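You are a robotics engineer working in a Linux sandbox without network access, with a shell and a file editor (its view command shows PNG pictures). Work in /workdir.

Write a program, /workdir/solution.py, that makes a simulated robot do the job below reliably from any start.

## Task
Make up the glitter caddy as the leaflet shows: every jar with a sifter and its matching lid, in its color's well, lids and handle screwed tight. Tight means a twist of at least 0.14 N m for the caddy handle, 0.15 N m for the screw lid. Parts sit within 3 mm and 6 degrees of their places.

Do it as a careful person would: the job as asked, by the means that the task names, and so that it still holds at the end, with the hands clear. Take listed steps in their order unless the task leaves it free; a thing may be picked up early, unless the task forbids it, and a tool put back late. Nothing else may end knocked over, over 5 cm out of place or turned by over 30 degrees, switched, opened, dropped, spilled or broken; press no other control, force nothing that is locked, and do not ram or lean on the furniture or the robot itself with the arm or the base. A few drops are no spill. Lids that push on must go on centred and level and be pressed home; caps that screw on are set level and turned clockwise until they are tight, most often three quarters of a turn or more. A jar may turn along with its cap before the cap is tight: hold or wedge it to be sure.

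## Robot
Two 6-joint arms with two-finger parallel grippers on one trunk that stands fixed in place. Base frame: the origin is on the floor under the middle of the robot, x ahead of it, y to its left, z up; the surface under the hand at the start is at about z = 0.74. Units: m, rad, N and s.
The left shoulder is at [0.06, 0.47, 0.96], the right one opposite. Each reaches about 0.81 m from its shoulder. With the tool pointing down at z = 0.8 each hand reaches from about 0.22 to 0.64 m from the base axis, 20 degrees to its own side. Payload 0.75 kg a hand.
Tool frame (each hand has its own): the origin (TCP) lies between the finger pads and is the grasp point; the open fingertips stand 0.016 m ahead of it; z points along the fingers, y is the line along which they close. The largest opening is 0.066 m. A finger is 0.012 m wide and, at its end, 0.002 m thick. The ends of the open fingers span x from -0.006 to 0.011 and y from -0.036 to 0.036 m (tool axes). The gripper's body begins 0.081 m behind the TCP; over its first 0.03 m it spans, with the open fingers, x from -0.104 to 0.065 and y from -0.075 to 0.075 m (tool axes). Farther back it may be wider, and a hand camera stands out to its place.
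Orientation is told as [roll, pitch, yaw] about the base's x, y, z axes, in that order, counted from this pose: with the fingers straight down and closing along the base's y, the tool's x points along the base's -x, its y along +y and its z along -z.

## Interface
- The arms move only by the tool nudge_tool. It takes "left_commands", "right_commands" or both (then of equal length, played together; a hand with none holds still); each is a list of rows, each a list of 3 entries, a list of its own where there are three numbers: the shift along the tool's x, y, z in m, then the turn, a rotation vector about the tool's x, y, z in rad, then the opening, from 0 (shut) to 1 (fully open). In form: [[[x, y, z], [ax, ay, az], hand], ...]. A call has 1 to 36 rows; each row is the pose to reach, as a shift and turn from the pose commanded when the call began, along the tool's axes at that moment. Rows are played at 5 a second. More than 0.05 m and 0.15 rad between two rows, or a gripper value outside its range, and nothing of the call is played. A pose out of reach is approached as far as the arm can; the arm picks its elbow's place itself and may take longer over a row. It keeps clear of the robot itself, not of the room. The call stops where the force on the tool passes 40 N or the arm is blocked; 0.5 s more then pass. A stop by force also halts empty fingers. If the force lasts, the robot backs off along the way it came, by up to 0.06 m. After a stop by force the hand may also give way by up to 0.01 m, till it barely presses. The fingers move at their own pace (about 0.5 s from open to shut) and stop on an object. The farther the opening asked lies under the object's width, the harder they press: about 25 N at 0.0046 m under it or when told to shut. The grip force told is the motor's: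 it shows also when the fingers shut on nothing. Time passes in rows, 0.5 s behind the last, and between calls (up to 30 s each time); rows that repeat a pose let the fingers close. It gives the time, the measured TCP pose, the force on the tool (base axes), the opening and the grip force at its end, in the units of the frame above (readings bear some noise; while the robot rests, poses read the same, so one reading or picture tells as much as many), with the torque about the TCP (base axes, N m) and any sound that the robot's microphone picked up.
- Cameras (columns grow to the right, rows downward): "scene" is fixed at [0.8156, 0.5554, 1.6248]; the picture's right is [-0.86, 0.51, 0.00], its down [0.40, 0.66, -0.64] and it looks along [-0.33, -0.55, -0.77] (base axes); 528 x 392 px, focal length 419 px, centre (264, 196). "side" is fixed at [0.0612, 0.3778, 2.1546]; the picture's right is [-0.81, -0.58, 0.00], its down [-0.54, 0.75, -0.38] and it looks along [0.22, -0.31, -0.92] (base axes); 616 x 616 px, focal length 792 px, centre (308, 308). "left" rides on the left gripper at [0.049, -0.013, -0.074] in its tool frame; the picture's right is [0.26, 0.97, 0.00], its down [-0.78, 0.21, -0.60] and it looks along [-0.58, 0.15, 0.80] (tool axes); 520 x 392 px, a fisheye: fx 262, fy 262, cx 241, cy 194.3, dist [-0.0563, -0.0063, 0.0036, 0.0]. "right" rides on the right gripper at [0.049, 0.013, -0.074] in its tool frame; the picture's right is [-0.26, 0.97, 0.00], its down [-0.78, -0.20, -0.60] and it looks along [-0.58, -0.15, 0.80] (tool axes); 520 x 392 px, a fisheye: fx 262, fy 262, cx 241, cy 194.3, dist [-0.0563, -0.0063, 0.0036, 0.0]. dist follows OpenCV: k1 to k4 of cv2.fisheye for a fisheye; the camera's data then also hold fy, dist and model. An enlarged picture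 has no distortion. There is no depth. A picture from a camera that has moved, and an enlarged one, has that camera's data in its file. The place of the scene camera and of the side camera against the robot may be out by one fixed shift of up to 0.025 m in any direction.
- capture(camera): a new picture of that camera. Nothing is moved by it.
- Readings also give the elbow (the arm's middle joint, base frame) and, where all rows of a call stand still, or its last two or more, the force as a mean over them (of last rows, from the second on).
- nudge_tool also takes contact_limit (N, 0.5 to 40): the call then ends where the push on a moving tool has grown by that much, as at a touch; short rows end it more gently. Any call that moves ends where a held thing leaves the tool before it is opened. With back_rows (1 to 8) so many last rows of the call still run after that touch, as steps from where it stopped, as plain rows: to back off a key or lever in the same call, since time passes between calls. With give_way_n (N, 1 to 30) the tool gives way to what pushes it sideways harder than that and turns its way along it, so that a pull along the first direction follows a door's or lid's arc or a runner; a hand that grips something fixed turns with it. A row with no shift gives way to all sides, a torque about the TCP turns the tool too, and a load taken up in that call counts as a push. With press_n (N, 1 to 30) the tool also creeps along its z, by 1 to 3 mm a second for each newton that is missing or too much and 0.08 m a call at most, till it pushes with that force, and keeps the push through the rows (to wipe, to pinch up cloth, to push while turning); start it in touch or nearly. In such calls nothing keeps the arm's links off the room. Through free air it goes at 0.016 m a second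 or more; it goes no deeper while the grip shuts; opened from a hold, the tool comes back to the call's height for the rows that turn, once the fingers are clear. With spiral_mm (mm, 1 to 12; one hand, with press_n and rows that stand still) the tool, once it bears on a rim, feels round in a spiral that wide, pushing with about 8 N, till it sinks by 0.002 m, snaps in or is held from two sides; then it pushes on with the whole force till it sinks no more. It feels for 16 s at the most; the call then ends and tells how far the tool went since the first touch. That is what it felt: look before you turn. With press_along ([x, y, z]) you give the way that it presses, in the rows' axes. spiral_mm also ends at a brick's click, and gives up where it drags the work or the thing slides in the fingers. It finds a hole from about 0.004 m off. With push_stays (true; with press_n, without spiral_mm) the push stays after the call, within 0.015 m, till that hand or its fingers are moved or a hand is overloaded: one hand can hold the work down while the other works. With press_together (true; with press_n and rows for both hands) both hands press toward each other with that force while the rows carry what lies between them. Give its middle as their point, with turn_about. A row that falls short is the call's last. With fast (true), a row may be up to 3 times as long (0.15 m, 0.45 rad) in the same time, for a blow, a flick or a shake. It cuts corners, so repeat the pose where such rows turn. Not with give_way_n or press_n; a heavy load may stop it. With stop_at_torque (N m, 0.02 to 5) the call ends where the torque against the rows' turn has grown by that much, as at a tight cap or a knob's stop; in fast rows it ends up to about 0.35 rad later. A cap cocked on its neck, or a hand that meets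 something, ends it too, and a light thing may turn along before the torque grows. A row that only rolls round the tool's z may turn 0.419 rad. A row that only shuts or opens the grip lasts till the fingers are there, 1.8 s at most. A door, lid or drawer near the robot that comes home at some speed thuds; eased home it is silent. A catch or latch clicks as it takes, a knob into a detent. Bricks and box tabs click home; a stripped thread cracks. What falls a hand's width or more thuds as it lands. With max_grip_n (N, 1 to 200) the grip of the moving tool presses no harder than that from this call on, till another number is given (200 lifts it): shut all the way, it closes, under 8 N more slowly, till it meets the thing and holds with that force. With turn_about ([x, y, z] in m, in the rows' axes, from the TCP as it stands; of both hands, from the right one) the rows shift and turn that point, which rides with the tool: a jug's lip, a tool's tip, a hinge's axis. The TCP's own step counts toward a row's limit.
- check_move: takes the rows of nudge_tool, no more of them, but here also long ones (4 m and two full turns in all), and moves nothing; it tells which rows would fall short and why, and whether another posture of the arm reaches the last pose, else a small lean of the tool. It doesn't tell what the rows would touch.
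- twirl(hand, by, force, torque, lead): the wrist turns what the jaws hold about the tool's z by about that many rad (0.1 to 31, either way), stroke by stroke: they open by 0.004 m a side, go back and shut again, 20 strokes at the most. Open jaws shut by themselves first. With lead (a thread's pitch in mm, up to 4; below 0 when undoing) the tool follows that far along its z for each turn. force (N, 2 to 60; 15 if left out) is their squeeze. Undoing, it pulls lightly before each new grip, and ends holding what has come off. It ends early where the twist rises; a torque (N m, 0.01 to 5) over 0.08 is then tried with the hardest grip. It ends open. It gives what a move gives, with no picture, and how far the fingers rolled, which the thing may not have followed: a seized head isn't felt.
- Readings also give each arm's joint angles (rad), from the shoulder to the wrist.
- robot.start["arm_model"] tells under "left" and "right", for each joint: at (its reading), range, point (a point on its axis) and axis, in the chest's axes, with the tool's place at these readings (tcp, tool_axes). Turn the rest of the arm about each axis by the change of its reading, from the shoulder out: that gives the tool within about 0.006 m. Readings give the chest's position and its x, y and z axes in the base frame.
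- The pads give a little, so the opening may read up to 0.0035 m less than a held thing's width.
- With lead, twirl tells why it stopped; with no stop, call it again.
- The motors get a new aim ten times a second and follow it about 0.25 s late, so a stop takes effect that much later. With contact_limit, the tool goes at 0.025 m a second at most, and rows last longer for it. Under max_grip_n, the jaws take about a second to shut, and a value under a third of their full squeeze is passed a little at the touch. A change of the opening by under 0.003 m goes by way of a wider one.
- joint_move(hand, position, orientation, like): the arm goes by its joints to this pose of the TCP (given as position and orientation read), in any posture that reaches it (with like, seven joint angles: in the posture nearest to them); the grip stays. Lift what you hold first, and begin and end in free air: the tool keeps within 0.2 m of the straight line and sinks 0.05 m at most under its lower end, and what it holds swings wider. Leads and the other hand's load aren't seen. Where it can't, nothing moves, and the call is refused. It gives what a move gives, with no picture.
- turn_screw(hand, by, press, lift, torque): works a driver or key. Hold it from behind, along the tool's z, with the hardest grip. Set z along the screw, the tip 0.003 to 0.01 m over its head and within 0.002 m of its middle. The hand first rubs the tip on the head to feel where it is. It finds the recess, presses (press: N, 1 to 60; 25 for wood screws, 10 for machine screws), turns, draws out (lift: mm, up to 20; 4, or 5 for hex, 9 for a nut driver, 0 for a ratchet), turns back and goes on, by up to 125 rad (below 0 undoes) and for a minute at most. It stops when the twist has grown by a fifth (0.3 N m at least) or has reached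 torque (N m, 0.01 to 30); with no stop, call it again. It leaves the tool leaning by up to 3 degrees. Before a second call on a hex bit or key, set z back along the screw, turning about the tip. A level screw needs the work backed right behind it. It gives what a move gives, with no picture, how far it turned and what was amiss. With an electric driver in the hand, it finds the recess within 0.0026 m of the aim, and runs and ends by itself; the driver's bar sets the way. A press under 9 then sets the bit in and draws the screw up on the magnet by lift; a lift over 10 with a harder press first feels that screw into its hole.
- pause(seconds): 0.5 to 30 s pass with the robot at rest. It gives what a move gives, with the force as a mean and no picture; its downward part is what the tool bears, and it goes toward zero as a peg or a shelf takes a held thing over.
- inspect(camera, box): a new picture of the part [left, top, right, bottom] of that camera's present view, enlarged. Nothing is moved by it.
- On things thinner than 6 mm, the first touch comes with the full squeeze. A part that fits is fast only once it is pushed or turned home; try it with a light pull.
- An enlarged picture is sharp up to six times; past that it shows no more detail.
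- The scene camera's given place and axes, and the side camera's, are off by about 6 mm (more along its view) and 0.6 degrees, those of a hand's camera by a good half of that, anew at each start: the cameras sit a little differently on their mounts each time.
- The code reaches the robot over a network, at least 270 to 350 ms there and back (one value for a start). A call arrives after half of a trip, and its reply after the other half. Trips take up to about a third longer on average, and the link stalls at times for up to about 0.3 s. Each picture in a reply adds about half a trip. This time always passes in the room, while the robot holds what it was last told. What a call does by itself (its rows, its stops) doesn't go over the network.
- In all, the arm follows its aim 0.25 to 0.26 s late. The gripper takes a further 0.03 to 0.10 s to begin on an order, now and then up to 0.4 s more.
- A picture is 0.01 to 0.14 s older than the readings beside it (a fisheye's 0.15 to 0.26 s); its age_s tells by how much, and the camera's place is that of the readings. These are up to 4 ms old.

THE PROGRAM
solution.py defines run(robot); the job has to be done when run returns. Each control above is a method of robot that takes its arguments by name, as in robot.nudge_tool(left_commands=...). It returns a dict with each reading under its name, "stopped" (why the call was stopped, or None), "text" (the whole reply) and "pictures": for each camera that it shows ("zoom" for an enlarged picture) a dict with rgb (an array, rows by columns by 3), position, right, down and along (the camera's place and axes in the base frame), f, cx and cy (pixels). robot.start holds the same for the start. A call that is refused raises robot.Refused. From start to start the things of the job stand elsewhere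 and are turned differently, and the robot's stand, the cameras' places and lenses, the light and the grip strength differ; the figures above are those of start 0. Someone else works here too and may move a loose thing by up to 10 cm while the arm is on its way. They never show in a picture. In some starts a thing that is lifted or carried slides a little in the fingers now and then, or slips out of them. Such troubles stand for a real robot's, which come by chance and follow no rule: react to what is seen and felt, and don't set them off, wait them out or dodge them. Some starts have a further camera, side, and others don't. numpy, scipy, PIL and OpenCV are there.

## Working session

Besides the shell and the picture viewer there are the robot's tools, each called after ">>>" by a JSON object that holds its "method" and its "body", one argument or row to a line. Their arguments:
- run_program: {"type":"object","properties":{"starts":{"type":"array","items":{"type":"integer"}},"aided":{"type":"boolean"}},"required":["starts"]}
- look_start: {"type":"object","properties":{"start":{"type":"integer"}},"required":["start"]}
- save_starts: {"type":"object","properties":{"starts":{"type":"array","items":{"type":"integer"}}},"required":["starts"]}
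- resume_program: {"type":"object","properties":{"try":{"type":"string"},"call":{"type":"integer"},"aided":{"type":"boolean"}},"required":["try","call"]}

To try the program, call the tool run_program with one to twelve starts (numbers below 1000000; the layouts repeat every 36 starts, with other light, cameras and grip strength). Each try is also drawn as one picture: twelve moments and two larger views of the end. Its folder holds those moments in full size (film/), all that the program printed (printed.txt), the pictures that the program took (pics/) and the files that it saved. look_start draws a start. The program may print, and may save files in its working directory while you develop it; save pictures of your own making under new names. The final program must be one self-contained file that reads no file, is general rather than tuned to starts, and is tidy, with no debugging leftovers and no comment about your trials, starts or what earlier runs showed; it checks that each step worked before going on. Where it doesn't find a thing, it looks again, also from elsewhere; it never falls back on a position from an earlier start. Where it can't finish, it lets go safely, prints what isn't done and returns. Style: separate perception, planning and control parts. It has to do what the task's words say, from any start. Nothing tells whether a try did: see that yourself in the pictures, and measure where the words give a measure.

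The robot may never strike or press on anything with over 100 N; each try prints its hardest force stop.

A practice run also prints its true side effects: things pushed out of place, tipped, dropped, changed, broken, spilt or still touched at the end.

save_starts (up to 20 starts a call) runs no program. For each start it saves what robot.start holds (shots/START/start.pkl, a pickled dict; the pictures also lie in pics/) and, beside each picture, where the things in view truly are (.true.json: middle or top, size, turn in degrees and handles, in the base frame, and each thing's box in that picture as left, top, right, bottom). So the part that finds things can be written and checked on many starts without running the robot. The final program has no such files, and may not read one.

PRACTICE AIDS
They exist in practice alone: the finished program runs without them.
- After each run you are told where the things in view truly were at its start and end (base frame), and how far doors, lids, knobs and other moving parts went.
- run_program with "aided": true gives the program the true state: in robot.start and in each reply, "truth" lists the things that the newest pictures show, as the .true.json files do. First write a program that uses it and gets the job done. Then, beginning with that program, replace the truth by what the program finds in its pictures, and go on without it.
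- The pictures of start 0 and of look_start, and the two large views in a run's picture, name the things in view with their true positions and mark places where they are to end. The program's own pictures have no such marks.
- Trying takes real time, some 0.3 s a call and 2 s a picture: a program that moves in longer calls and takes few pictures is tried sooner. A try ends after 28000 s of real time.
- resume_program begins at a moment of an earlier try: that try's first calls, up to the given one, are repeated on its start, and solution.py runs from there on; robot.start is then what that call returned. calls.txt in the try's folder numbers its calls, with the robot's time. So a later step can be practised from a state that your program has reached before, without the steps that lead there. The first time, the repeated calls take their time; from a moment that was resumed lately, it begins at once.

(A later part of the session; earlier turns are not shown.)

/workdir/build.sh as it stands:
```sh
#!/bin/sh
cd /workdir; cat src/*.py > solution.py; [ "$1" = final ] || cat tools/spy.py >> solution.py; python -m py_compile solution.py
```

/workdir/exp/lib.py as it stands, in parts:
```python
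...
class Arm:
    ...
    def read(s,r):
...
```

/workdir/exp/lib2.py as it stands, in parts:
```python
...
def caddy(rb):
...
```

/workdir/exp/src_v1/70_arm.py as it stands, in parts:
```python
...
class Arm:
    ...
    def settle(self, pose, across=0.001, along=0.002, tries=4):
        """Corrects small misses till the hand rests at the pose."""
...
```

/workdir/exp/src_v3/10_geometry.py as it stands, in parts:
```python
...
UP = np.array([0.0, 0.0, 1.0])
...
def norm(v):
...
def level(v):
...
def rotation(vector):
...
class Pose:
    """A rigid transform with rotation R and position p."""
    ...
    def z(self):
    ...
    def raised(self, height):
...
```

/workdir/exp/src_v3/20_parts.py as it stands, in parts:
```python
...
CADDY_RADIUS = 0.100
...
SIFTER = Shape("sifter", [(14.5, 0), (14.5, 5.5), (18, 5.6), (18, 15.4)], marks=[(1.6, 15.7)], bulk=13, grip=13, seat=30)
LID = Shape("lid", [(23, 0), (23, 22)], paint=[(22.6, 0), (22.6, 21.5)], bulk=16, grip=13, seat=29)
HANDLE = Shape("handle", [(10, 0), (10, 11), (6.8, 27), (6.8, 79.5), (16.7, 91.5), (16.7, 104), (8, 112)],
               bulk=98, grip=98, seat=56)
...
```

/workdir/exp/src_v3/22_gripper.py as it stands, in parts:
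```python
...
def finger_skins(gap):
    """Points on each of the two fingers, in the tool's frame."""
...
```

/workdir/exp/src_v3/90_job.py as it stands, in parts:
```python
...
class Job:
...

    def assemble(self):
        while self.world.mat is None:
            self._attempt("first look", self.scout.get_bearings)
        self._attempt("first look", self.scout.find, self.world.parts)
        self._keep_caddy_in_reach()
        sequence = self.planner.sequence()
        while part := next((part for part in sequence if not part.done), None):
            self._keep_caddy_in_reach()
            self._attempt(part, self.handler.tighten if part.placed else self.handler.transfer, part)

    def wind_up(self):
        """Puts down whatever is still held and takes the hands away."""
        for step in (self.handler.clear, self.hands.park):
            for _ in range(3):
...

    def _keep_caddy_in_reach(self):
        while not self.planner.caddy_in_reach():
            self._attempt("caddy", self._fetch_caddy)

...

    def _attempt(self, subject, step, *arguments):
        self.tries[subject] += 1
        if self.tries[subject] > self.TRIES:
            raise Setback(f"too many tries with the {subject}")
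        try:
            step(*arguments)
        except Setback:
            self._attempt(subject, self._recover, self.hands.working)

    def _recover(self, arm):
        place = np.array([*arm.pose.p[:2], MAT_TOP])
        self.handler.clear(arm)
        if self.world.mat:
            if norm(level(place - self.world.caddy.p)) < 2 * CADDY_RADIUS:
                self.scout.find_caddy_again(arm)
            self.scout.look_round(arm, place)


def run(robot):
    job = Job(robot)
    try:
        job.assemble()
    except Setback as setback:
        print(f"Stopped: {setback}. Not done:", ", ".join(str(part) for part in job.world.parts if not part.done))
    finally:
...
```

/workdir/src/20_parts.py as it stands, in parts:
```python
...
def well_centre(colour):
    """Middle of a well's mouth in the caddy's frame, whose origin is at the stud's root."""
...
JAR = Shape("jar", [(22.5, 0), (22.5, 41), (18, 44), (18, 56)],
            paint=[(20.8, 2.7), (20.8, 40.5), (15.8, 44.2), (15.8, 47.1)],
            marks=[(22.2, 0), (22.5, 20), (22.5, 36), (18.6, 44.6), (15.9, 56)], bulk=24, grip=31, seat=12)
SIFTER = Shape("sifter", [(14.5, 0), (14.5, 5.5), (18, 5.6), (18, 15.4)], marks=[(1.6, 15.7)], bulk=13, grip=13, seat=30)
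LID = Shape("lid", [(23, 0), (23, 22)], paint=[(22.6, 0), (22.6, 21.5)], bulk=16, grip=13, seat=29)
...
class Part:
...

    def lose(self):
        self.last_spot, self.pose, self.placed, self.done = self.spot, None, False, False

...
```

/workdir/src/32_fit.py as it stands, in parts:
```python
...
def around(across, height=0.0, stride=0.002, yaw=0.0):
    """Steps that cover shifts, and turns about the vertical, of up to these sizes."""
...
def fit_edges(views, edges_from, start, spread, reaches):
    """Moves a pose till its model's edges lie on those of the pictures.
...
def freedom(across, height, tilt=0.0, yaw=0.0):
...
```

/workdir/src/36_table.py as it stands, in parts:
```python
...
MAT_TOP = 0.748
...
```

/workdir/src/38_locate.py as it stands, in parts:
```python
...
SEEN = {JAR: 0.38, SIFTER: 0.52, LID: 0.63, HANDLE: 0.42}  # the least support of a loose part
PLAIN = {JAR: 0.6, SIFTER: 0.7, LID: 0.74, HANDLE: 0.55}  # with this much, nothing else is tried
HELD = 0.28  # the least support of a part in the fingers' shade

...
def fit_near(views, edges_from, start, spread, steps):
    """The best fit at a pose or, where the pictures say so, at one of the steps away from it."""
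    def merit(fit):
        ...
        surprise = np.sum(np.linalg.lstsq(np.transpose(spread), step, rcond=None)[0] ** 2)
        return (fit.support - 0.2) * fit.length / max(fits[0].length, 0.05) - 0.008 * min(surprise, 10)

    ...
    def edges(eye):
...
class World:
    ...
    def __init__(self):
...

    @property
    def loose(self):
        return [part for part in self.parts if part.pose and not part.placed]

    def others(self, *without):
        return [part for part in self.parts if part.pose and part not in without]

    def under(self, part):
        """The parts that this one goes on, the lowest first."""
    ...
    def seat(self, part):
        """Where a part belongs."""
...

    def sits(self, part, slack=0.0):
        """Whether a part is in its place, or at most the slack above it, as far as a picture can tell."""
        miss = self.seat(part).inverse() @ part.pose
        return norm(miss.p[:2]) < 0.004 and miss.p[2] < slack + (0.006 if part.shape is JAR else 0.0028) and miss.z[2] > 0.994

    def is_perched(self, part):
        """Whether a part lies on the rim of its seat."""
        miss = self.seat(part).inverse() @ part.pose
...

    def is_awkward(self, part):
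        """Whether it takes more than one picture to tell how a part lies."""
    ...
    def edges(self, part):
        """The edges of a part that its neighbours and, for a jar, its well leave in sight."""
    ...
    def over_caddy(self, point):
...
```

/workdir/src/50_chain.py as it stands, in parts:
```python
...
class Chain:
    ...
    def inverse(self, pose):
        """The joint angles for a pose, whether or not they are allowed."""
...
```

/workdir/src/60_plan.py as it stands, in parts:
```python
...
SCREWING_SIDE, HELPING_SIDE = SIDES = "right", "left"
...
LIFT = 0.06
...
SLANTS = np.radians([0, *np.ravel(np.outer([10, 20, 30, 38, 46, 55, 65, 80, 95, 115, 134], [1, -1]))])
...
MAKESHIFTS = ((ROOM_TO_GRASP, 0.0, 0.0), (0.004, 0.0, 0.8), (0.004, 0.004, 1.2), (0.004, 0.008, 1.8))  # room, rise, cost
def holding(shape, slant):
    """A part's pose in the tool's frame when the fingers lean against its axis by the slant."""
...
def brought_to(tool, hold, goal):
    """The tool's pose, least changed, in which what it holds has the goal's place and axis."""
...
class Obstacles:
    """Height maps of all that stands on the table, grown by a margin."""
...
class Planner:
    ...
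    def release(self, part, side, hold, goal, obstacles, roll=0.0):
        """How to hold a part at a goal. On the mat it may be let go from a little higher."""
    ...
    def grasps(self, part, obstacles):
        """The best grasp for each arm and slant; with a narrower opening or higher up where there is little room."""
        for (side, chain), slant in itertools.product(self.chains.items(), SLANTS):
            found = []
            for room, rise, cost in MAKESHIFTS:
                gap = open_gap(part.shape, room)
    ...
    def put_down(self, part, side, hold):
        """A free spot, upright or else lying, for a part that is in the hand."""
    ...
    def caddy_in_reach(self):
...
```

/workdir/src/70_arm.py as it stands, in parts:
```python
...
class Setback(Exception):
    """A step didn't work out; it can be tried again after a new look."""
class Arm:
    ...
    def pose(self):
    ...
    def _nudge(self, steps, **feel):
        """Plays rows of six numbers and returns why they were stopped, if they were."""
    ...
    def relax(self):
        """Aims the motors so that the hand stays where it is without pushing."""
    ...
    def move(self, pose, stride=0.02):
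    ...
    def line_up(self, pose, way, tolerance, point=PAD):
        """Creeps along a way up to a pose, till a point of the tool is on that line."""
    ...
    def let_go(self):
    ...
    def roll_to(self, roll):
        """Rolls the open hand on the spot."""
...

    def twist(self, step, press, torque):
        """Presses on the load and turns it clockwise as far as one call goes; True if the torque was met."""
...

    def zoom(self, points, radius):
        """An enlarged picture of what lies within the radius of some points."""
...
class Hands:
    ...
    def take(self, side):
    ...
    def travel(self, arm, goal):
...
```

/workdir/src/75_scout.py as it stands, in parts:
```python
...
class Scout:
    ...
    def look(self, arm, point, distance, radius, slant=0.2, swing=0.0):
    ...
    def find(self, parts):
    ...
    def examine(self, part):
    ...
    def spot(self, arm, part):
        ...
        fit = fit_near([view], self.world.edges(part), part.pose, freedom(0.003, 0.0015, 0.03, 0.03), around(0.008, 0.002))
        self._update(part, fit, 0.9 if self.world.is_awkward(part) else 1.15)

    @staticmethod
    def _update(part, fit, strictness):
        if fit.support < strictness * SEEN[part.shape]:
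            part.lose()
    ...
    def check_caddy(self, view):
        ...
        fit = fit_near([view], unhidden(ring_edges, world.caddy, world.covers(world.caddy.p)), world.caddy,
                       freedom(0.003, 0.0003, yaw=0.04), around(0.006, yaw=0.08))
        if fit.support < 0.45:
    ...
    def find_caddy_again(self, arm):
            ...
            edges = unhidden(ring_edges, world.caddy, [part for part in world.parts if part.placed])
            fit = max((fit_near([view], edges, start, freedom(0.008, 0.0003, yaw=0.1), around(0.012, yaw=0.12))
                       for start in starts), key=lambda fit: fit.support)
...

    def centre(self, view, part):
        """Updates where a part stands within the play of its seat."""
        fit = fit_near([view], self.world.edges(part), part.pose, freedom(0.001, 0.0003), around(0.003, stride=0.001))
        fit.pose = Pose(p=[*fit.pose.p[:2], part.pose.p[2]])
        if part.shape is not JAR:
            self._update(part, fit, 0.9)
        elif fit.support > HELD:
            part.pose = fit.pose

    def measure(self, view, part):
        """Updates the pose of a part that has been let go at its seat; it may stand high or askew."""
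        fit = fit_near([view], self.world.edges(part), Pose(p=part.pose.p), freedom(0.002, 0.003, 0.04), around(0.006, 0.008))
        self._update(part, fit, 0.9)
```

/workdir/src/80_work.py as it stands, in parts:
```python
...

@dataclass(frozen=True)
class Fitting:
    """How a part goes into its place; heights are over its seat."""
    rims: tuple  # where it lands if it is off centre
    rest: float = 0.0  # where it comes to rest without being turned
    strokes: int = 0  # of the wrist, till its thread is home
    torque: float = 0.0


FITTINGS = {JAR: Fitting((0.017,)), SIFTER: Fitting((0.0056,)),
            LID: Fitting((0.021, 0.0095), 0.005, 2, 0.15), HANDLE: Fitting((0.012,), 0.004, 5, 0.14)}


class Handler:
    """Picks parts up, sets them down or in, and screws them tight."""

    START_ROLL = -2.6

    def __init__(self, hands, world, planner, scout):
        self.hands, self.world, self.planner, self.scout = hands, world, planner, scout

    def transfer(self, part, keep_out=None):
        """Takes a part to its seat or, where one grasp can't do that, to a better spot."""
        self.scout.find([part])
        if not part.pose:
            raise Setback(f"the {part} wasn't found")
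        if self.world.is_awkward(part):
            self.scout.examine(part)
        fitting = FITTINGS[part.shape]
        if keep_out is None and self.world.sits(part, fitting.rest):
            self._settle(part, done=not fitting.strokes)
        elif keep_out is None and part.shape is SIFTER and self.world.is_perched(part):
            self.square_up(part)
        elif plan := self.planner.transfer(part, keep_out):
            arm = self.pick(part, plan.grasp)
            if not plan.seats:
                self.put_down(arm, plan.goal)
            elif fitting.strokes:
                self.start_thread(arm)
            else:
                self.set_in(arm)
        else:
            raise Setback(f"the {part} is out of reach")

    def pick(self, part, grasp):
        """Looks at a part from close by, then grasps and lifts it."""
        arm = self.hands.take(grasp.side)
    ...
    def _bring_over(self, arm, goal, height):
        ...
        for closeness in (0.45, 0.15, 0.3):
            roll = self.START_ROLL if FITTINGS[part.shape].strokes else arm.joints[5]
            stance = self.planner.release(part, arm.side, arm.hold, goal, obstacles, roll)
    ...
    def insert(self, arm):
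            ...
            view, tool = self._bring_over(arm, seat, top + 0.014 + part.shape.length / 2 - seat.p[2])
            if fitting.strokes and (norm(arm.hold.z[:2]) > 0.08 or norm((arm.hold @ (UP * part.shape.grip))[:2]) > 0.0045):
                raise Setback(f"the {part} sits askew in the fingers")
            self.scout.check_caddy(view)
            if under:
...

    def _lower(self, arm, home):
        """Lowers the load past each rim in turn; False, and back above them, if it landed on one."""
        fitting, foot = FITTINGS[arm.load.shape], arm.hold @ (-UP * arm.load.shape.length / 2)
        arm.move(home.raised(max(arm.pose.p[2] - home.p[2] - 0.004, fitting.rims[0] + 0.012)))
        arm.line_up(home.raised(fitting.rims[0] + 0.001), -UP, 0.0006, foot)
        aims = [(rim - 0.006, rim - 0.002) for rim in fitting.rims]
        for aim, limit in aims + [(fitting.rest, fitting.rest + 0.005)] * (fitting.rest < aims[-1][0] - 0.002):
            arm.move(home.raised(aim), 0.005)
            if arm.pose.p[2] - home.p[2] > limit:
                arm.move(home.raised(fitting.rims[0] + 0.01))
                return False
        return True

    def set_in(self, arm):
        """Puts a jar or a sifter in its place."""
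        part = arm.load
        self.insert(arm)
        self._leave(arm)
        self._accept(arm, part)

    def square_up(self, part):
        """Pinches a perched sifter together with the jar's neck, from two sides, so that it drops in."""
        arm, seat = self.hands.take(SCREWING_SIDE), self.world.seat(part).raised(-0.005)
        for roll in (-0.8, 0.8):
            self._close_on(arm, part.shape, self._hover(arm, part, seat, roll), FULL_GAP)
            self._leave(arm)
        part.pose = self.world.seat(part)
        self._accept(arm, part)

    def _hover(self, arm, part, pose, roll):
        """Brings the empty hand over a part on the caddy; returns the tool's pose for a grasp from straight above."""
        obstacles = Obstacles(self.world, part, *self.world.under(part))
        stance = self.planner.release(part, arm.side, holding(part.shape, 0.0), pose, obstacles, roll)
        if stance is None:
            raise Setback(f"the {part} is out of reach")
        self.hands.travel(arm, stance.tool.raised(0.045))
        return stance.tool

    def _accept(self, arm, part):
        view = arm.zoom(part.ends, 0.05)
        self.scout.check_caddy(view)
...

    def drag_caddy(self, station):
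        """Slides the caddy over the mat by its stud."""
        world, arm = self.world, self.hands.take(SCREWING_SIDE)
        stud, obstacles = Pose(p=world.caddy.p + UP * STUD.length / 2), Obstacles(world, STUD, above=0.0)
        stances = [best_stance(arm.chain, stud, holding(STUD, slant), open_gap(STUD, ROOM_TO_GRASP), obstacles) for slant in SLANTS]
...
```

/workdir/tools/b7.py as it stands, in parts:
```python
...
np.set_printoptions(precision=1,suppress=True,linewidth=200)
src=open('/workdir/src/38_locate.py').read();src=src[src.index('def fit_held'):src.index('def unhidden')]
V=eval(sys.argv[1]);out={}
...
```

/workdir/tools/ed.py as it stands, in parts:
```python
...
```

```bash
cd /workdir && cat > /tmp/e.py <<'EOF'
exec(open('/workdir/tools/ed.py').read())
# parts
sub('src/20_parts.py','bulk=13, grip=13, seat=30','bulk=13, grip=14.5, seat=30')
sub('src/20_parts.py','''    def lose(self):''','''    @property
    def whereabouts(self):
        return self.spot if self.pose else self.last_spot

    def lose(self):''')
# perception
sub('src/38_locate.py','0.008 * min(surprise, 10)','0.008 * min(surprise, 18)')
between('src/38_locate.py','    def sits(','    def is_awkward','''    def sits(self, part, slack=0.0):
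        """Whether a part is in its place, or at most the slack above it, as far as a picture can tell."""
        miss = self.seat(part).inverse() @ part.pose
        across, above = (0.008, 0.006) if part.shape is JAR else (0.005, 0.0028)
        return norm(miss.p[:2]) < across and miss.p[2] < above + slack and miss.z[2] > 0.994

''')
# arm
between('src/70_arm.py','    def twist(','    def zoom(','''    def twist(self, angle, pace, press, torque):
        """Presses on the load and turns it clockwise by up to the angle; True if the torque was met."""
        if self.adrift:
            self.relax()
        start, pivot = self.load.pose, level(self.hold.p)
        angles = np.r_[np.zeros(3), np.arange(pace, min(angle, self.chain.limits[5, 1] - self.motors[5]), pace)]
        steps = [np.r_[pivot - rotation(UP * angle) @ pivot, UP * angle] for angle in angles]
        stopped = self._nudge(steps, press_n=press, stop_at_torque=torque)
        if self.load.pose.p[2] > start.p[2] + 0.005:  # the robot has backed off, with all that hangs on the thread
            self.move(brought_to(self.pose, self.hold, start), 0.005)
        return "torque" in stopped

''')
EOF
python /tmp/e.py; grep -n "measure\|centre" runs/029_start0/log.txt | cut -c1-170 | head -70; cat tools/b6.py | head -30
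```

```text
222: measure jar sup 0.78 vis 0.95 [ 0.4 -0.5 -1.2] ax[-0.2 -0.1] TRUE d[-0.6 -0.6 -0.5] tilt 0 yaw -47.0
279: measure jar sup 0.87 vis 1.00 [ 1.  -0.3 -1.3] ax[-0.2  0.1] TRUE d[-0.8 -0.  -0.5] tilt 0 yaw -134.0
320: measure jar sup 0.68 vis 0.93 [ 1.  -1.2 -2.7] ax[-0.3  1.2] TRUE d[-2.   1.3  1.3] tilt 0 yaw 51.0
354: measure jar sup 0.55 vis 1.00 [ 0.2 -0.2 -0.9] ax[-0.5 -0.9] TRUE d[-1.3 -0.4 -0.5] tilt 0 yaw 1.0
388: measure jar sup 0.68 vis 1.00 [-0.8  0.9 -0.9] ax[-0.2 -0.3] TRUE d[-1.2  0.7 -0.7] tilt 0 yaw -60.0
407: centre jar sup 0.61 vis 1.00 off seat [-0.3 -1.1  0. ] TRUE d[ 0.   0.  -1.8] tilt 0 yaw -48.0
418: measure sifter sup 0.84 vis 0.92 [-0.1  0.4 -2. ] ax[ 0.2 -0. ] TRUE d[-1.4  0.5  0.2] tilt 0 yaw -166.0
435: centre jar sup 0.67 vis 1.00 off seat [ 0.3 -0.7  0. ] TRUE d[-0.6 -0.1 -1.9] tilt 0 yaw -134.0
449: measure sifter sup 0.76 vis 1.00 [ 0.3  0.5 -1.7] ax[0.9 0.9] TRUE d[-0.8  0.3 -0.2] tilt 0 yaw 96.0
466: centre jar sup 0.32 vis 0.96 off seat [ 2.7 -2.5  0. ] TRUE d[-3.8  3.9 -1.9] tilt 0 yaw 51.0
476: centre jar sup 0.40 vis 1.00 off seat [ 2.3 -4.2  0. ] TRUE d[-3.4  4.5 -1.9] tilt 0 yaw 51.0
491: measure sifter sup 0.48 vis 1.00 [-2.7  3.2  1.8] ax[-0.5 -0.5] TRUE d[ 0.5  0.3 -0.7] tilt 23 yaw -179.0
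536: measure sifter sup 0.66 vis 0.94 [0.1 2.  0.8] ax[-0.9 -0.6] TRUE d[ 0.1 -0.6  0.3] tilt 21 yaw -178.0
599: centre jar sup 0.42 vis 1.00 off seat [-0.3 -0.   0. ] TRUE d[-0.9  0.2 -1.7] tilt 0 yaw 1.0
614: measure sifter sup 0.80 vis 1.00 [ 0.1 -1.  -0.1] ax[0.4 0.3] TRUE d[-0.3  0.  -1.7] tilt 0 yaw -116.0
634: centre jar sup 0.47 vis 0.95 off seat [-1.1  1.4  0. ] TRUE d[-0.4 -0.5 -1.6] tilt 0 yaw -60.0
645: measure sifter sup 0.94 vis 1.00 [ 0.3 -0.7 -1.1] ax[ 0.6 -0.3] TRUE d[-0.5  0.2 -0.3] tilt 0 yaw 48.0
664: centre sifter sup 1.01 vis 0.98 off seat [ 0.8 -0.6  0. ] TRUE d[-0.8 -1.4 -1.5] tilt 0 yaw -116.0
677: measure lid sup 0.85 vis 0.87 [-0.9  1.3  2.3] ax[0.1 0.5] TRUE d[-0.1 -1.4 -0.9] tilt 0 yaw -118.0
687: measure lid sup 0.80 vis 0.86 [1.2 1.8 0.1] ax[-0.9 -0.1] TRUE d[-1.2 -1.9 -1.6] tilt 0 yaw -25.0
694:  #474 nudge r 36 {'press': 13.97, 'stop_': 0.18} t824 [445.4 -58.  821.3] q6 -1.23 F [-1 -1  2] Tz -0.01 gap 43.4/24 stopped in row 33 (right hand): the torque grew 
700: measure lid sup 0.76 vis 1.00 [ 1.2  2.  -2.2] ax[ 0.1 -0.3] TRUE d[-1.3 -1.5  0.6] tilt 0 yaw -103.0
729: centre sifter sup 0.92 vis 1.00 off seat [0.2 0.7 0. ] TRUE d[-1.  -0.7 -1.7] tilt 0 yaw 96.0
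746: measure lid sup 0.78 vis 0.83 [0.6 2.  1.4] ax[-1.   0.3] TRUE d[-0.5 -0.9 -1. ] tilt 0 yaw 63.0
757: measure lid sup 0.82 vis 0.89 [ 2.2  3.4 -0.3] ax[-0.2  0.8] TRUE d[-1.1 -1.4 -1.3] tilt 0 yaw 156.0
765:  #527 nudge r 36 {'press': 13.75, 'stop_': 0.18} t922 [ 489.  -115.   823.4] q6 -2.49 F [8 6 4] Tz -0.06 gap 44.6/26 stopped in row 7 (right hand): the torque grew b
771: measure lid sup 0.84 vis 0.94 [ 0.8  1.9 -0.9] ax[-0.7  0.2] TRUE d[-1.4 -1.5 -0.9] tilt 0 yaw 153.0
790: centre sifter sup 1.05 vis 1.00 off seat [ 0.3 -0.4  0. ] TRUE d[-0.8 -0.9 -1.8] tilt 0 yaw 48.0
803: measure lid sup 0.69 vis 0.71 [0.8 0.6 1.7] ax[-1.1 -0.2] TRUE d[-1.2 -2.  -1.5] tilt 0 yaw 139.0
814: measure lid sup 0.67 vis 0.76 [ 2.6 -0.6 -0.3] ax[-0.6 -0.5] TRUE d[-0.1 -1.7 -1.5] tilt 0 yaw -127.0
820:  #567 nudge r 36 {'press': 13.92, 'stop_': 0.18} t1011 [376.7 -78.4 820.1] q6 -1.44 F [-4 -4 -1] Tz 0.03 gap 43.4/22 stopped in row 29 (right hand): the torque grew 
826: measure lid sup 0.79 vis 0.96 [ 1.6  0.2 -1.6] ax[-0.2 -0. ] TRUE d[-1.2 -1.1 -0.3] tilt 0 yaw 176.0
844: centre sifter sup 0.94 vis 1.00 off seat [-0.7  0.5  0. ] TRUE d[-0.6 -0.6 -1.9] tilt 0 yaw -166.0
860: measure lid sup 0.75 vis 0.83 [1.3 0.8 1.2] ax[0.2 0.1] 
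871: measure lid sup 0.78 vis 0.84 [ 1.9  1.7 -0.2] ax[-0.3  0.4] 
879:  #611 nudge r 36 {'press': 13.64, 'stop_': 0.18} t1100 [ 444.8 -174.2  822. ] q6 -2.07 F [-2 -2  2] Tz -0.06 gap 43.4/25 stopped in row 16 (right hand): the torque g
885: measure lid sup 0.85 vis 0.90 [ 1.1  2.4 -0.9] ax[-0.2  0.8] 
905: centre sifter sup 0.78 vis 1.00 off seat [-0.4  1.8  0. ] TRUE d[ 0.3 -1.5  1. ] tilt 21 yaw -178.0
923: measure lid sup 0.75 vis 0.76 [-0.7  3.   1.3] ax[-0.4 -0.2] TRUE d[-0.5 -0.7 -1.3] tilt 0 yaw 85.0
934: measure lid sup 0.72 vis 0.75 [ 0.2  4.1 -0.1] ax[-0.9 -0.2] TRUE d[-1.4 -1.8 -1.8] tilt 0 yaw 180.0
945: measure lid sup 0.75 vis 0.74 [-0.9  6.  -0.4] ax[-0.6  0.1] TRUE d[-0.3 -1.7 -1.6] tilt 0 yaw 90.0
956: measure lid sup 0.79 vis 0.76 [-1.2  6.6 -0.6] ax[-0.3  0. ] TRUE d[ 0.1 -1.3 -1.4] tilt 0 yaw 0.0
969: measure lid sup 0.74 vis 0.75 [-0.1  6.9 -1.1] ax[-0.1  0.1] TRUE d[-1.  -1.6 -0.9] tilt 0 yaw -91.0
980: measure lid sup 0.74 vis 0.74 [ 0.1  7.1 -0.6] ax[-0.5 -0.1] TRUE d[-0.3 -0.8 -1.4] tilt 0 yaw 178.0
1002: measure lid sup 0.86 vis 0.85 [-2.3  6.8 -1.6] ax[-0.3  0.1] TRUE d[-0.6 -1.3 -0.3] tilt 0 yaw 88.0
1013: measure lid sup 0.75 vis 0.75 [-1.3  5.9 -0.7] ax[-0.2  0.1] TRUE d[-0.6 -1.3 -1.2] tilt 0 yaw -177.0
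1024: measure lid sup 0.77 vis 0.73 [-1.3  7.6 -0.1] ax[-0.9 -0.1] TRUE d[-0.6 -1.1 -1.8] tilt 0 yaw 92.0
1031:  #732 nudge r 36 {'press': 13.75, 'stop_': 0.18} t1387 [ 377.3 -148.   823.5] q6 -1.64 F [-2 -2  3] Tz 0.00 gap 43.2/25 stopped in row 24 (right hand): the torque g
1037: measure lid sup 0.87 vis 0.95 [-1.2  6.  -1.6] ax[-0.4  0.2] TRUE d[-1.2 -1.2 -0.4] tilt 0 yaw 39.0
1051: measure lid sup 0.87 vis 0.85 [-1.8  7.  -1.3] ax[-0.3  0.3] TRUE d[-0.3 -1.2 -0.6] tilt 0 yaw 39.0
1062: measure lid sup 0.73 vis 0.76 [-1.2  6.1 -0.8] ax[-0.2  0.1] TRUE d[ 0.  -1.4 -1.1] tilt 0 yaw 133.0
1073: measure lid sup 0.79 vis 0.74 [-2.1  7.4 -0.5] ax[-0.5  0.1] TRUE d[-0.1 -0.7 -1.4] tilt 0 yaw 43.0
1084: measure lid sup 0.79 vis 0.76 [-1.8  8.  -0.6] ax[-0.2 -0.1] TRUE d[-0.3 -1.3 -1.3] tilt 0 yaw -46.0
1096: measure lid sup 0.76 vis 0.73 [-1.4  8.7 -0.3] ax[-0.6 -0.5] TRUE d[-0.7 -2.  -1.6] tilt 0 yaw -135.0
1107: measure lid sup 0.77 vis 0.75 [-1.2  9.1 -0.2] ax[-0.7  0. ] TRUE d[-1.  -1.4 -1.7] tilt 0 yaw 135.0
1129: measure lid sup 0.87 vis 0.89 [-1.9  7.  -1.7] ax[-0.4  0.2] TRUE d[-0.2 -1.7 -0.2] tilt 0 yaw 45.0
1140: measure lid sup 0.76 vis 0.75 [-0.9  7.   0.1] ax[-1.  -0.2] TRUE d[-1.2 -1.8 -2. ] tilt 0 yaw 140.0
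1149:  #828 nudge r 36 {'press': 13.81, 'stop_': 0.18} t1619 [ 380.8 -144.6  822.1] q6 -2.03 F [0 0 2] Tz -0.04 gap 43.4/24 stopped in row 17 (right hand): the torque gre
1155: measure lid sup 0.87 vis 0.93 [-2.1  5.7 -1.4] ax[-0.4 -0. ] TRUE d[-0.2 -0.8 -0.5] tilt 0 yaw 115.0
1170: measure lid sup 0.87 vis 0.88 [-2.5  6.8 -1.5] ax[-0.2  0.3] TRUE d[ 0.3 -1.  -0.5] tilt 0 yaw 115.0
1181: measure lid sup 0.75 vis 0.74 [-1.5  7.7 -0.2] ax[-0.7 -0.2] TRUE d[-0.7 -1.9 -1.7] tilt 0 yaw -148.0
1187:  #858 nudge r 36 {'press': 13.48, 'stop_': 0.18} t1689 [ 378.1 -144.4  823.6] q6 -1.26 F [-1 -1  3] Tz -0.03 gap 43.2/25 stopped in row 32 (right hand): the torque 
1193: measure lid sup 0.91 vis 0.93 [-1.3  6.1 -1.3] ax[-0.3  0.2] TRUE d[-1.5 -0.7 -0.7] tilt 0 yaw 137.0
1207: measure lid sup 0.85 vis 0.93 [-1.6  6.9 -1.8] ax[-0.2  0.4] TRUE d[-0.5 -0.9 -0.2] tilt 0 yaw 137.0
1218: measure lid sup 0.76 vis 0.74 [-0.9  6.4 -0.6] ax[-0.2 -0.2] TRUE d[-0.1 -1.4 -1.3] tilt 0 yaw -128.0
1224:  #887 nudge r 36 {'press': 13.53, 'stop_': 0.18} t1759 [ 377.7 -144.   821.9] q6 -1.12 F [-2 -1  3] Tz -0.04 gap 43.2/23 stopped in row 34 (right hand): the torque 
1230: measure lid sup 0.90 vis 0.94 [-1.7  6.2 -1.6] ax[0.2 0. ] TRUE d[-1.3 -1.2 -0.3] tilt 0 yaw 153.0
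1244: measure lid sup 0.86 vis 0.89 [-2.2  7.4 -1.4] ax[-0.2  0.3] TRUE d[-0.6 -1.6 -0.5] tilt 0 yaw 153.0
1255: measure lid sup 0.76 vis 0.74 [-1.1  6.6 -0.4] ax[-0.4 -0.3] TRUE d[-0.7 -1.8 -1.6] tilt 0 yaw -113.0
1261:  #916 nudge r 36 {'press': 13.75, 'stop_': 0.18} t1822 [ 378.  -142.2  822.9] q6 -2.15 F [-2 -1  2] Tz 0.00 gap 43.7/25 stopped in row 14 (right hand): the torque g
exec(open('/workdir/tools/ev.py').read())
np.set_printoptions(precision=1,suppress=True,linewidth=200)
C=pickle.load(open('/workdir/exp/centre.pkl','rb'));R=[];ims=[];S=[]
for run,n,e,c,tj in C:
    v,W=state(e);s=W.parts[e['load']];j=W.under(s)[0];prev=j.pose.p-W.seat(j).p;W.caddy=Pose(*c);j.pose=seat=W.seat(j);E=W.edges(j)
    f1=fit_near([v],E,seat,freedom(.001,.0003),around(.003,stride=.001))
    f2=fit_edges([v],E,seat,freedom(.001,0),(.0035,.002))
    f3=fit_edges([v],E,seat,freedom(.0007,0),(.003,.002,.0015))
    S.append(f2.support);r=[tj-seat.p,prev]+[f.pose.p-seat.p for f in(f1,f2,f3)];R.append(np.array(r)[:,:2]*1000)
    if norm(R[-1][0]-R[-1][3])>1.5: print(run,n,j.paint,e['side'],*R[-1],'%.2f %.2f'%(f1.support,f2.support));ims.append(crop(v,JAR,j.paint,f2.pose,380,'%s %d'%(run,n),edges=E))
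R=np.array(R);R=R[np.linalg.norm(R[:,0],axis=1)<9];print("minsup",np.sort(S)[:14]*100)
def cl(x,m): return x*np.minimum(1,m/np.linalg.norm(x,axis=1,keepdims=True))
for name,x in [('zero',0*R[:,0])]+[('%d %s %s'%(k,m,g),g*cl(R[:,k],m)) for k in range(1,5) for m,g in((9,1),(1.5,1),(1.8,.6))]+[('mix',cl(R[:,1],1.8)*.4+cl(R[:,3],1.8)*.4)]:
    d=np.linalg.norm(x-R[:,0],axis=1);print(name,'rms %.2f'%np.sqrt(np.mean(d**2)),np.sort(d)[-8:])
mont(ims[:12],'view/a.png',4)
```

```bash
cd /workdir && cat > /tmp/e.py <<'EOF'
exec(open('/workdir/tools/ed.py').read())
sub('src/38_locate.py','''        across, above = (0.008, 0.006) if part.shape is JAR else (0.005, 0.0028)
        return norm(miss.p[:2]) < across and miss.p[2] < above + slack and miss.z[2] > 0.994
''','''        return norm(miss.p[:2]) < 0.008 and miss.p[2] < slack + (0.006 if part.shape is JAR else 0.0028) and miss.z[2] > 0.994
''')
sub('src/38_locate.py','''HELD = 0.28 ''','''SEATED = {JAR: 0.34, SIFTER: 0.72, LID: 0.57, HANDLE: 0.38}  # the least support of a part at its seat
HELD = 0.28 ''')
# scout
sub('src/75_scout.py','self._update(part, fit, 0.9 if self.world.is_awkward(part) else 1.15)','self._update(part, fit, SEEN[part.shape] * (0.9 if self.world.is_awkward(part) else 1.15))')
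sub('src/75_scout.py','''    def _update(part, fit, strictness):
        if fit.support < strictness * SEEN[part.shape]:''','''    def _update(part, fit, least):
        if fit.support < least:''')
sub('src/75_scout.py','freedom(0.003, 0.0003, yaw=0.04)','freedom(0.003, 0.0, yaw=0.04)')
sub('src/75_scout.py','freedom(0.008, 0.0003, yaw=0.1)','freedom(0.008, 0.0, yaw=0.1)')
between('src/75_scout.py','    def centre(',None,'''    def centre(self, view, part):
        """Updates where a placed part stands within the play of its seat."""
        start = self.world.seat(part) if part.shape is JAR else part.pose
        fit = fit_edges([view], self.world.edges(part), start, freedom(0.001, 0.0), (0.0035, 0.002))
        self._update(part, fit, 0.45 * SEATED[part.shape])

    def measure(self, view, part):
        """Updates the pose of a part that has been let go at its seat; it may stand high or askew."""
        fit = fit_near([view], self.world.edges(part), Pose(p=part.pose.p), freedom(0.002, 0.003, 0.04), around(0.006, 0.008))
        self._update(part, fit, SEATED[part.shape])

    def confirm(self, view, parts):
        """Counts parts as done if the picture shows them in their places."""
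        self.check_caddy(view)
        for part in parts:
            self.measure(view, part)
            if not self.world.sits(part):
                part.lose()
                raise Setback(f"the {part} doesn't sit in its place")
            self.world.settle(part)

    def check_result(self):
        """Has a last look at the finished caddy."""
        world, arm = self.world, self.hands.working
        self.find_caddy_again(arm)
        self.confirm(self.look(arm, world.caddy.p + UP * 0.05, 0.25, 0.11), [*world.lids, world.handle])


''')
sub('src/38_locate.py','''    def is_awkward(''','''    def settle(self, part):
        part.pose = Pose(p=[*part.pose.p[:2], self.seat(part).p[2]])
        part.placed = part.done = True

    def is_awkward(''')
# planner
sub('src/60_plan.py','''        for (side, chain), slant in itertools.product(self.chains.items(), SLANTS):
            found = []
            for room, rise, cost in MAKESHIFTS:''','''        on_a_neck = part.shape is SIFTER and self.world.over_caddy(part.pose.p)  # a full grip would take the jar along
        for (side, chain), slant in itertools.product(self.chains.items(), SLANTS):
            found = []
            for room, rise, cost in MAKESHIFTS[2 * on_a_neck:]:''')
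# work
between('src/80_work.py','@dataclass(frozen=True)','class Handler','''@dataclass(frozen=True)
class Thread:
    catch: float  # the height over the seat at which it catches
    strokes: int  # of the wrist, after the first, till it is home
    torque: float
    press: float  # keeps the jar or the caddy from turning along in the last twist
    pace: float  # of that twist, in rad a row


@dataclass(frozen=True)
class Fitting:
    """How a part goes into its place; heights are over its seat."""
    rim: float  # where it lands if it is far off centre
    stages: tuple  # the heights to aim for in turn, each with the one that has to be reached
    bare: float  # how much of its foot the fingers have to leave free
    thread: Thread = None


FITTINGS = {
    JAR: Fitting(0.017, ((0.011, 0.015), (0.0, 0.005)), 0.012),
    SIFTER: Fitting(0.0056, ((-0.001, 0.0027),), 0.0033),
    LID: Fitting(0.021, ((0.015, 0.019), (0.0035, 0.0075)), 0.0, Thread(0.005, 1, 0.15, 21.0, 0.03)),
    HANDLE: Fitting(0.012, ((0.006, 0.01),), 0.07, Thread(0.004, 4, 0.14, 8.0, 0.015)),
}


''')
between('src/80_work.py','    def __init__(self, hands, world, planner, scout):','    def pick(','''    def __init__(self, hands, world, planner, scout):
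        self.hands, self.world, self.planner, self.scout = hands, world, planner, scout
        self.subject = None  # the part that was last worked on, or None for the caddy

    def transfer(self, part, keep_out=None):
        """Takes a part to its seat or, where one grasp can't do that, to a better spot."""
        self.subject, thread = part, FITTINGS[part.shape].thread
        self.scout.find([part])
        if not part.pose:
            raise Setback(f"the {part} wasn't found")
        if self.world.is_awkward(part):
            self.scout.examine(part)
        if thread and self.world.sits(part, thread.catch):
            part.placed = True
        elif self.world.sits(part):
            self.world.settle(part)
        elif plan := self.planner.transfer(part, keep_out):
            arm = self.pick(part, plan.grasp)
            if not plan.seats:
                self.put_down(arm, plan.goal)
            elif thread:
                self.start_thread(arm)
            else:
                self.set_in(arm)
        else:
            raise Setback(f"the {part} is out of reach")

''')
sub('src/80_work.py','if FITTINGS[part.shape].strokes else','if FITTINGS[part.shape].thread else')
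sub('src/80_work.py','''            if fitting.strokes and (norm(arm.hold.z[:2]) > 0.08 or norm((arm.hold @ (UP * part.shape.grip))[:2]) > 0.0045):
                raise Setback(f"the {part} sits askew in the fingers")
''','''            askew = norm(arm.hold.z[:2]) > 0.08 or norm(level(arm.hold @ (UP * part.shape.grip))) > 0.0045
            bare = np.min(arm.hold.inverse() @ finger_skins(arm.gap) @ UP) + part.shape.length / 2
            if bare < fitting.bare or (askew and fitting.thread):
                raise Setback(f"the {part} sits badly in the fingers")
''')
between('src/80_work.py','    def _lower(','    def drag_caddy(','''    def _lower(self, arm, home):
        """Lowers the load past each rim in turn; False, and back above them, if it landed on one."""
        fitting, foot = FITTINGS[arm.load.shape], arm.hold @ (-UP * arm.load.shape.length / 2)
        arm.move(home.raised(max(arm.pose.p[2] - home.p[2] - 0.004, fitting.rim + 0.012)))
        arm.line_up(home.raised(fitting.rim + 0.001), -UP, 0.0006, foot)
        for aim, limit in fitting.stages:
            arm.move(home.raised(aim), 0.005)
            if arm.pose.p[2] - home.p[2] > limit:
                arm.move(home.raised(fitting.rim + 0.01))
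                return False
        return True

    def set_in(self, arm):
        """Puts a jar or a sifter in its place."""
        self.insert(arm)
        self._finish(arm)

    def _finish(self, arm):
        part = arm.load
        self._leave(arm)
        self.scout.confirm(arm.zoom(part.ends, 0.05), [part])

    def start_thread(self, arm):
        self.insert(arm)
        arm.load.placed = True
        self._run_down(arm)
        arm.let_go()

    @staticmethod
    def _run_down(arm):
        """One long, light stroke; True if the thread came home with a rise of the torque."""
        return arm.twist(4.8, 0.145, 4.0, 0.12)

    def tighten(self, part):
        """Runs a lid or the handle home, stroke by stroke, and twists it tight."""
        arm, thread = self.hands.take(SCREWING_SIDE), FITTINGS[part.shape].thread
        self.subject = part
        for stroke in range(1, thread.strokes + 7):
            self._take_anew(arm, part)
            if self._run_down(arm) or stroke >= thread.strokes:
                margin = np.interp(stroke - thread.strokes, [0, 3], [0.055, 0.025])
                met = arm.twist(0.5, thread.pace, min(thread.press, 0.8 * arm.squeeze), thread.torque + margin)
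                # Fingers that have slid down may be turning the jar instead.
                if met and part.pose.p[2] > self.world.seat(part).p[2] - 0.01:
                    self._finish(arm)
                    return
            arm.let_go()
        raise Setback(f"the {part} didn't get tight")

    def _take_anew(self, arm, part):
        """Grips a part on its thread with the wrist wound back."""
        world, hold = self.world, holding(part.shape, 0.0)
        if norm(arm.pose @ hold.p - part.pose.p) < 0.02:
            arm.roll_to(self.START_ROLL)
        else:
            obstacles = Obstacles(world, part, *world.under(part))
            stance = self.planner.release(part, arm.side, hold, Pose(p=part.pose.p), obstacles, self.START_ROLL)
            if stance is None:
                raise Setback(f"the {part} is out of reach")
            self.hands.travel(arm, stance.tool.raised(0.045))
        self.scout.measure(arm.zoom(part.ends, 0.036), part)
        if part.pose.p[2] > world.seat(part).p[2] + FITTINGS[part.shape].thread.catch + 0.003:
            part.placed = False
            arm.move(arm.pose.raised(LIFT))
            raise Setback(f"the {part} hasn't caught its thread")
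        self._close_on(arm, part.shape, brought_to(arm.pose, hold, Pose(p=part.pose.p)))
        arm.load, arm.hold = part, hold

''')
sub('src/80_work.py','''        stud, obstacles = Pose(''','''        self.subject = None
        stud, obstacles = Pose(''')
# job
between('src/90_job.py','    def assemble(','    def wind_up(','''    def assemble(self):
        self._achieve("first look", self.scout.get_bearings)
        self._attempt("first look", self.scout.find, self.world.parts)
        self._keep_caddy_in_reach()
        sequence = self.planner.sequence()
        while True:
            if part := next((part for part in sequence if not part.done), None):
                self._keep_caddy_in_reach()
                self._attempt(part, self.handler.tighten if part.placed else self.handler.transfer, part)
            elif self._attempt("last look", self.scout.check_result):
                return

''')
sub('src/90_job.py','''        self._achieve("first look", self.scout.get_bearings)
''','''        while self.world.mat is None:
            self._attempt("first look", self.scout.get_bearings)
''')
sub('src/90_job.py','''        while not self.planner.caddy_in_reach():
''','''        while not (self.planner.caddy_in_reach() or any(part.placed for part in self.world.parts)):
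''')
between('src/90_job.py','    def _attempt(','def run(','''    def _attempt(self, subject, step, *arguments):
        """Takes a step and tells whether it worked; if not, gets ready for another try."""
        self.tries[subject] += 1
        if self.tries[subject] > self.TRIES:
            raise Setback(f"too many tries with the {subject}")
        try:
            step(*arguments)
            return True
        except Setback:
            self._attempt(subject, self._recover)
            return False

    def _recover(self):
        world, arm, part = self.world, self.hands.working, self.handler.subject
        if world.mat is None:
            return
        site = world.caddy.p if part is None or part.whereabouts is None else part.whereabouts
        self.handler.clear(arm)
        if norm(level(site - world.caddy.p)) < 2 * CADDY_RADIUS:
            self.scout.find_caddy_again(arm)
        self.scout.look_round(arm, level(site) + UP * MAT_TOP)


''')
EOF
python /tmp/e.py; ./build.sh; sed -n '/def let_go/,/def roll_to/p' src/70_arm.py
```

```text
    def let_go(self):
        if self.adrift:
            self.relax()
        part, self.load = self.load, None
        self.grip(open_gap(part.shape, ROOM_TO_LEAVE) if part else self.gap + 2 * ROOM_TO_GRASP)

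    def roll_to(self, roll):
```

```bash
cd /workdir && cat > /tmp/e.py <<'EOF'
exec(open('/workdir/tools/ed.py').read())
between('src/38_locate.py','        if self.under(part):\n            base','    def sits(','''        base = self.caddy @ well_centre(part.well) if part.well else self.caddy.p
        for jar in self.under(part)[:1]:
            base = (jar.pose if jar.placed else self.seat(jar)).p
        return Pose(p=base + UP * part.shape.seat)

''')
EOF
python /tmp/e.py; ./build.sh
```

```text
(no output)
```

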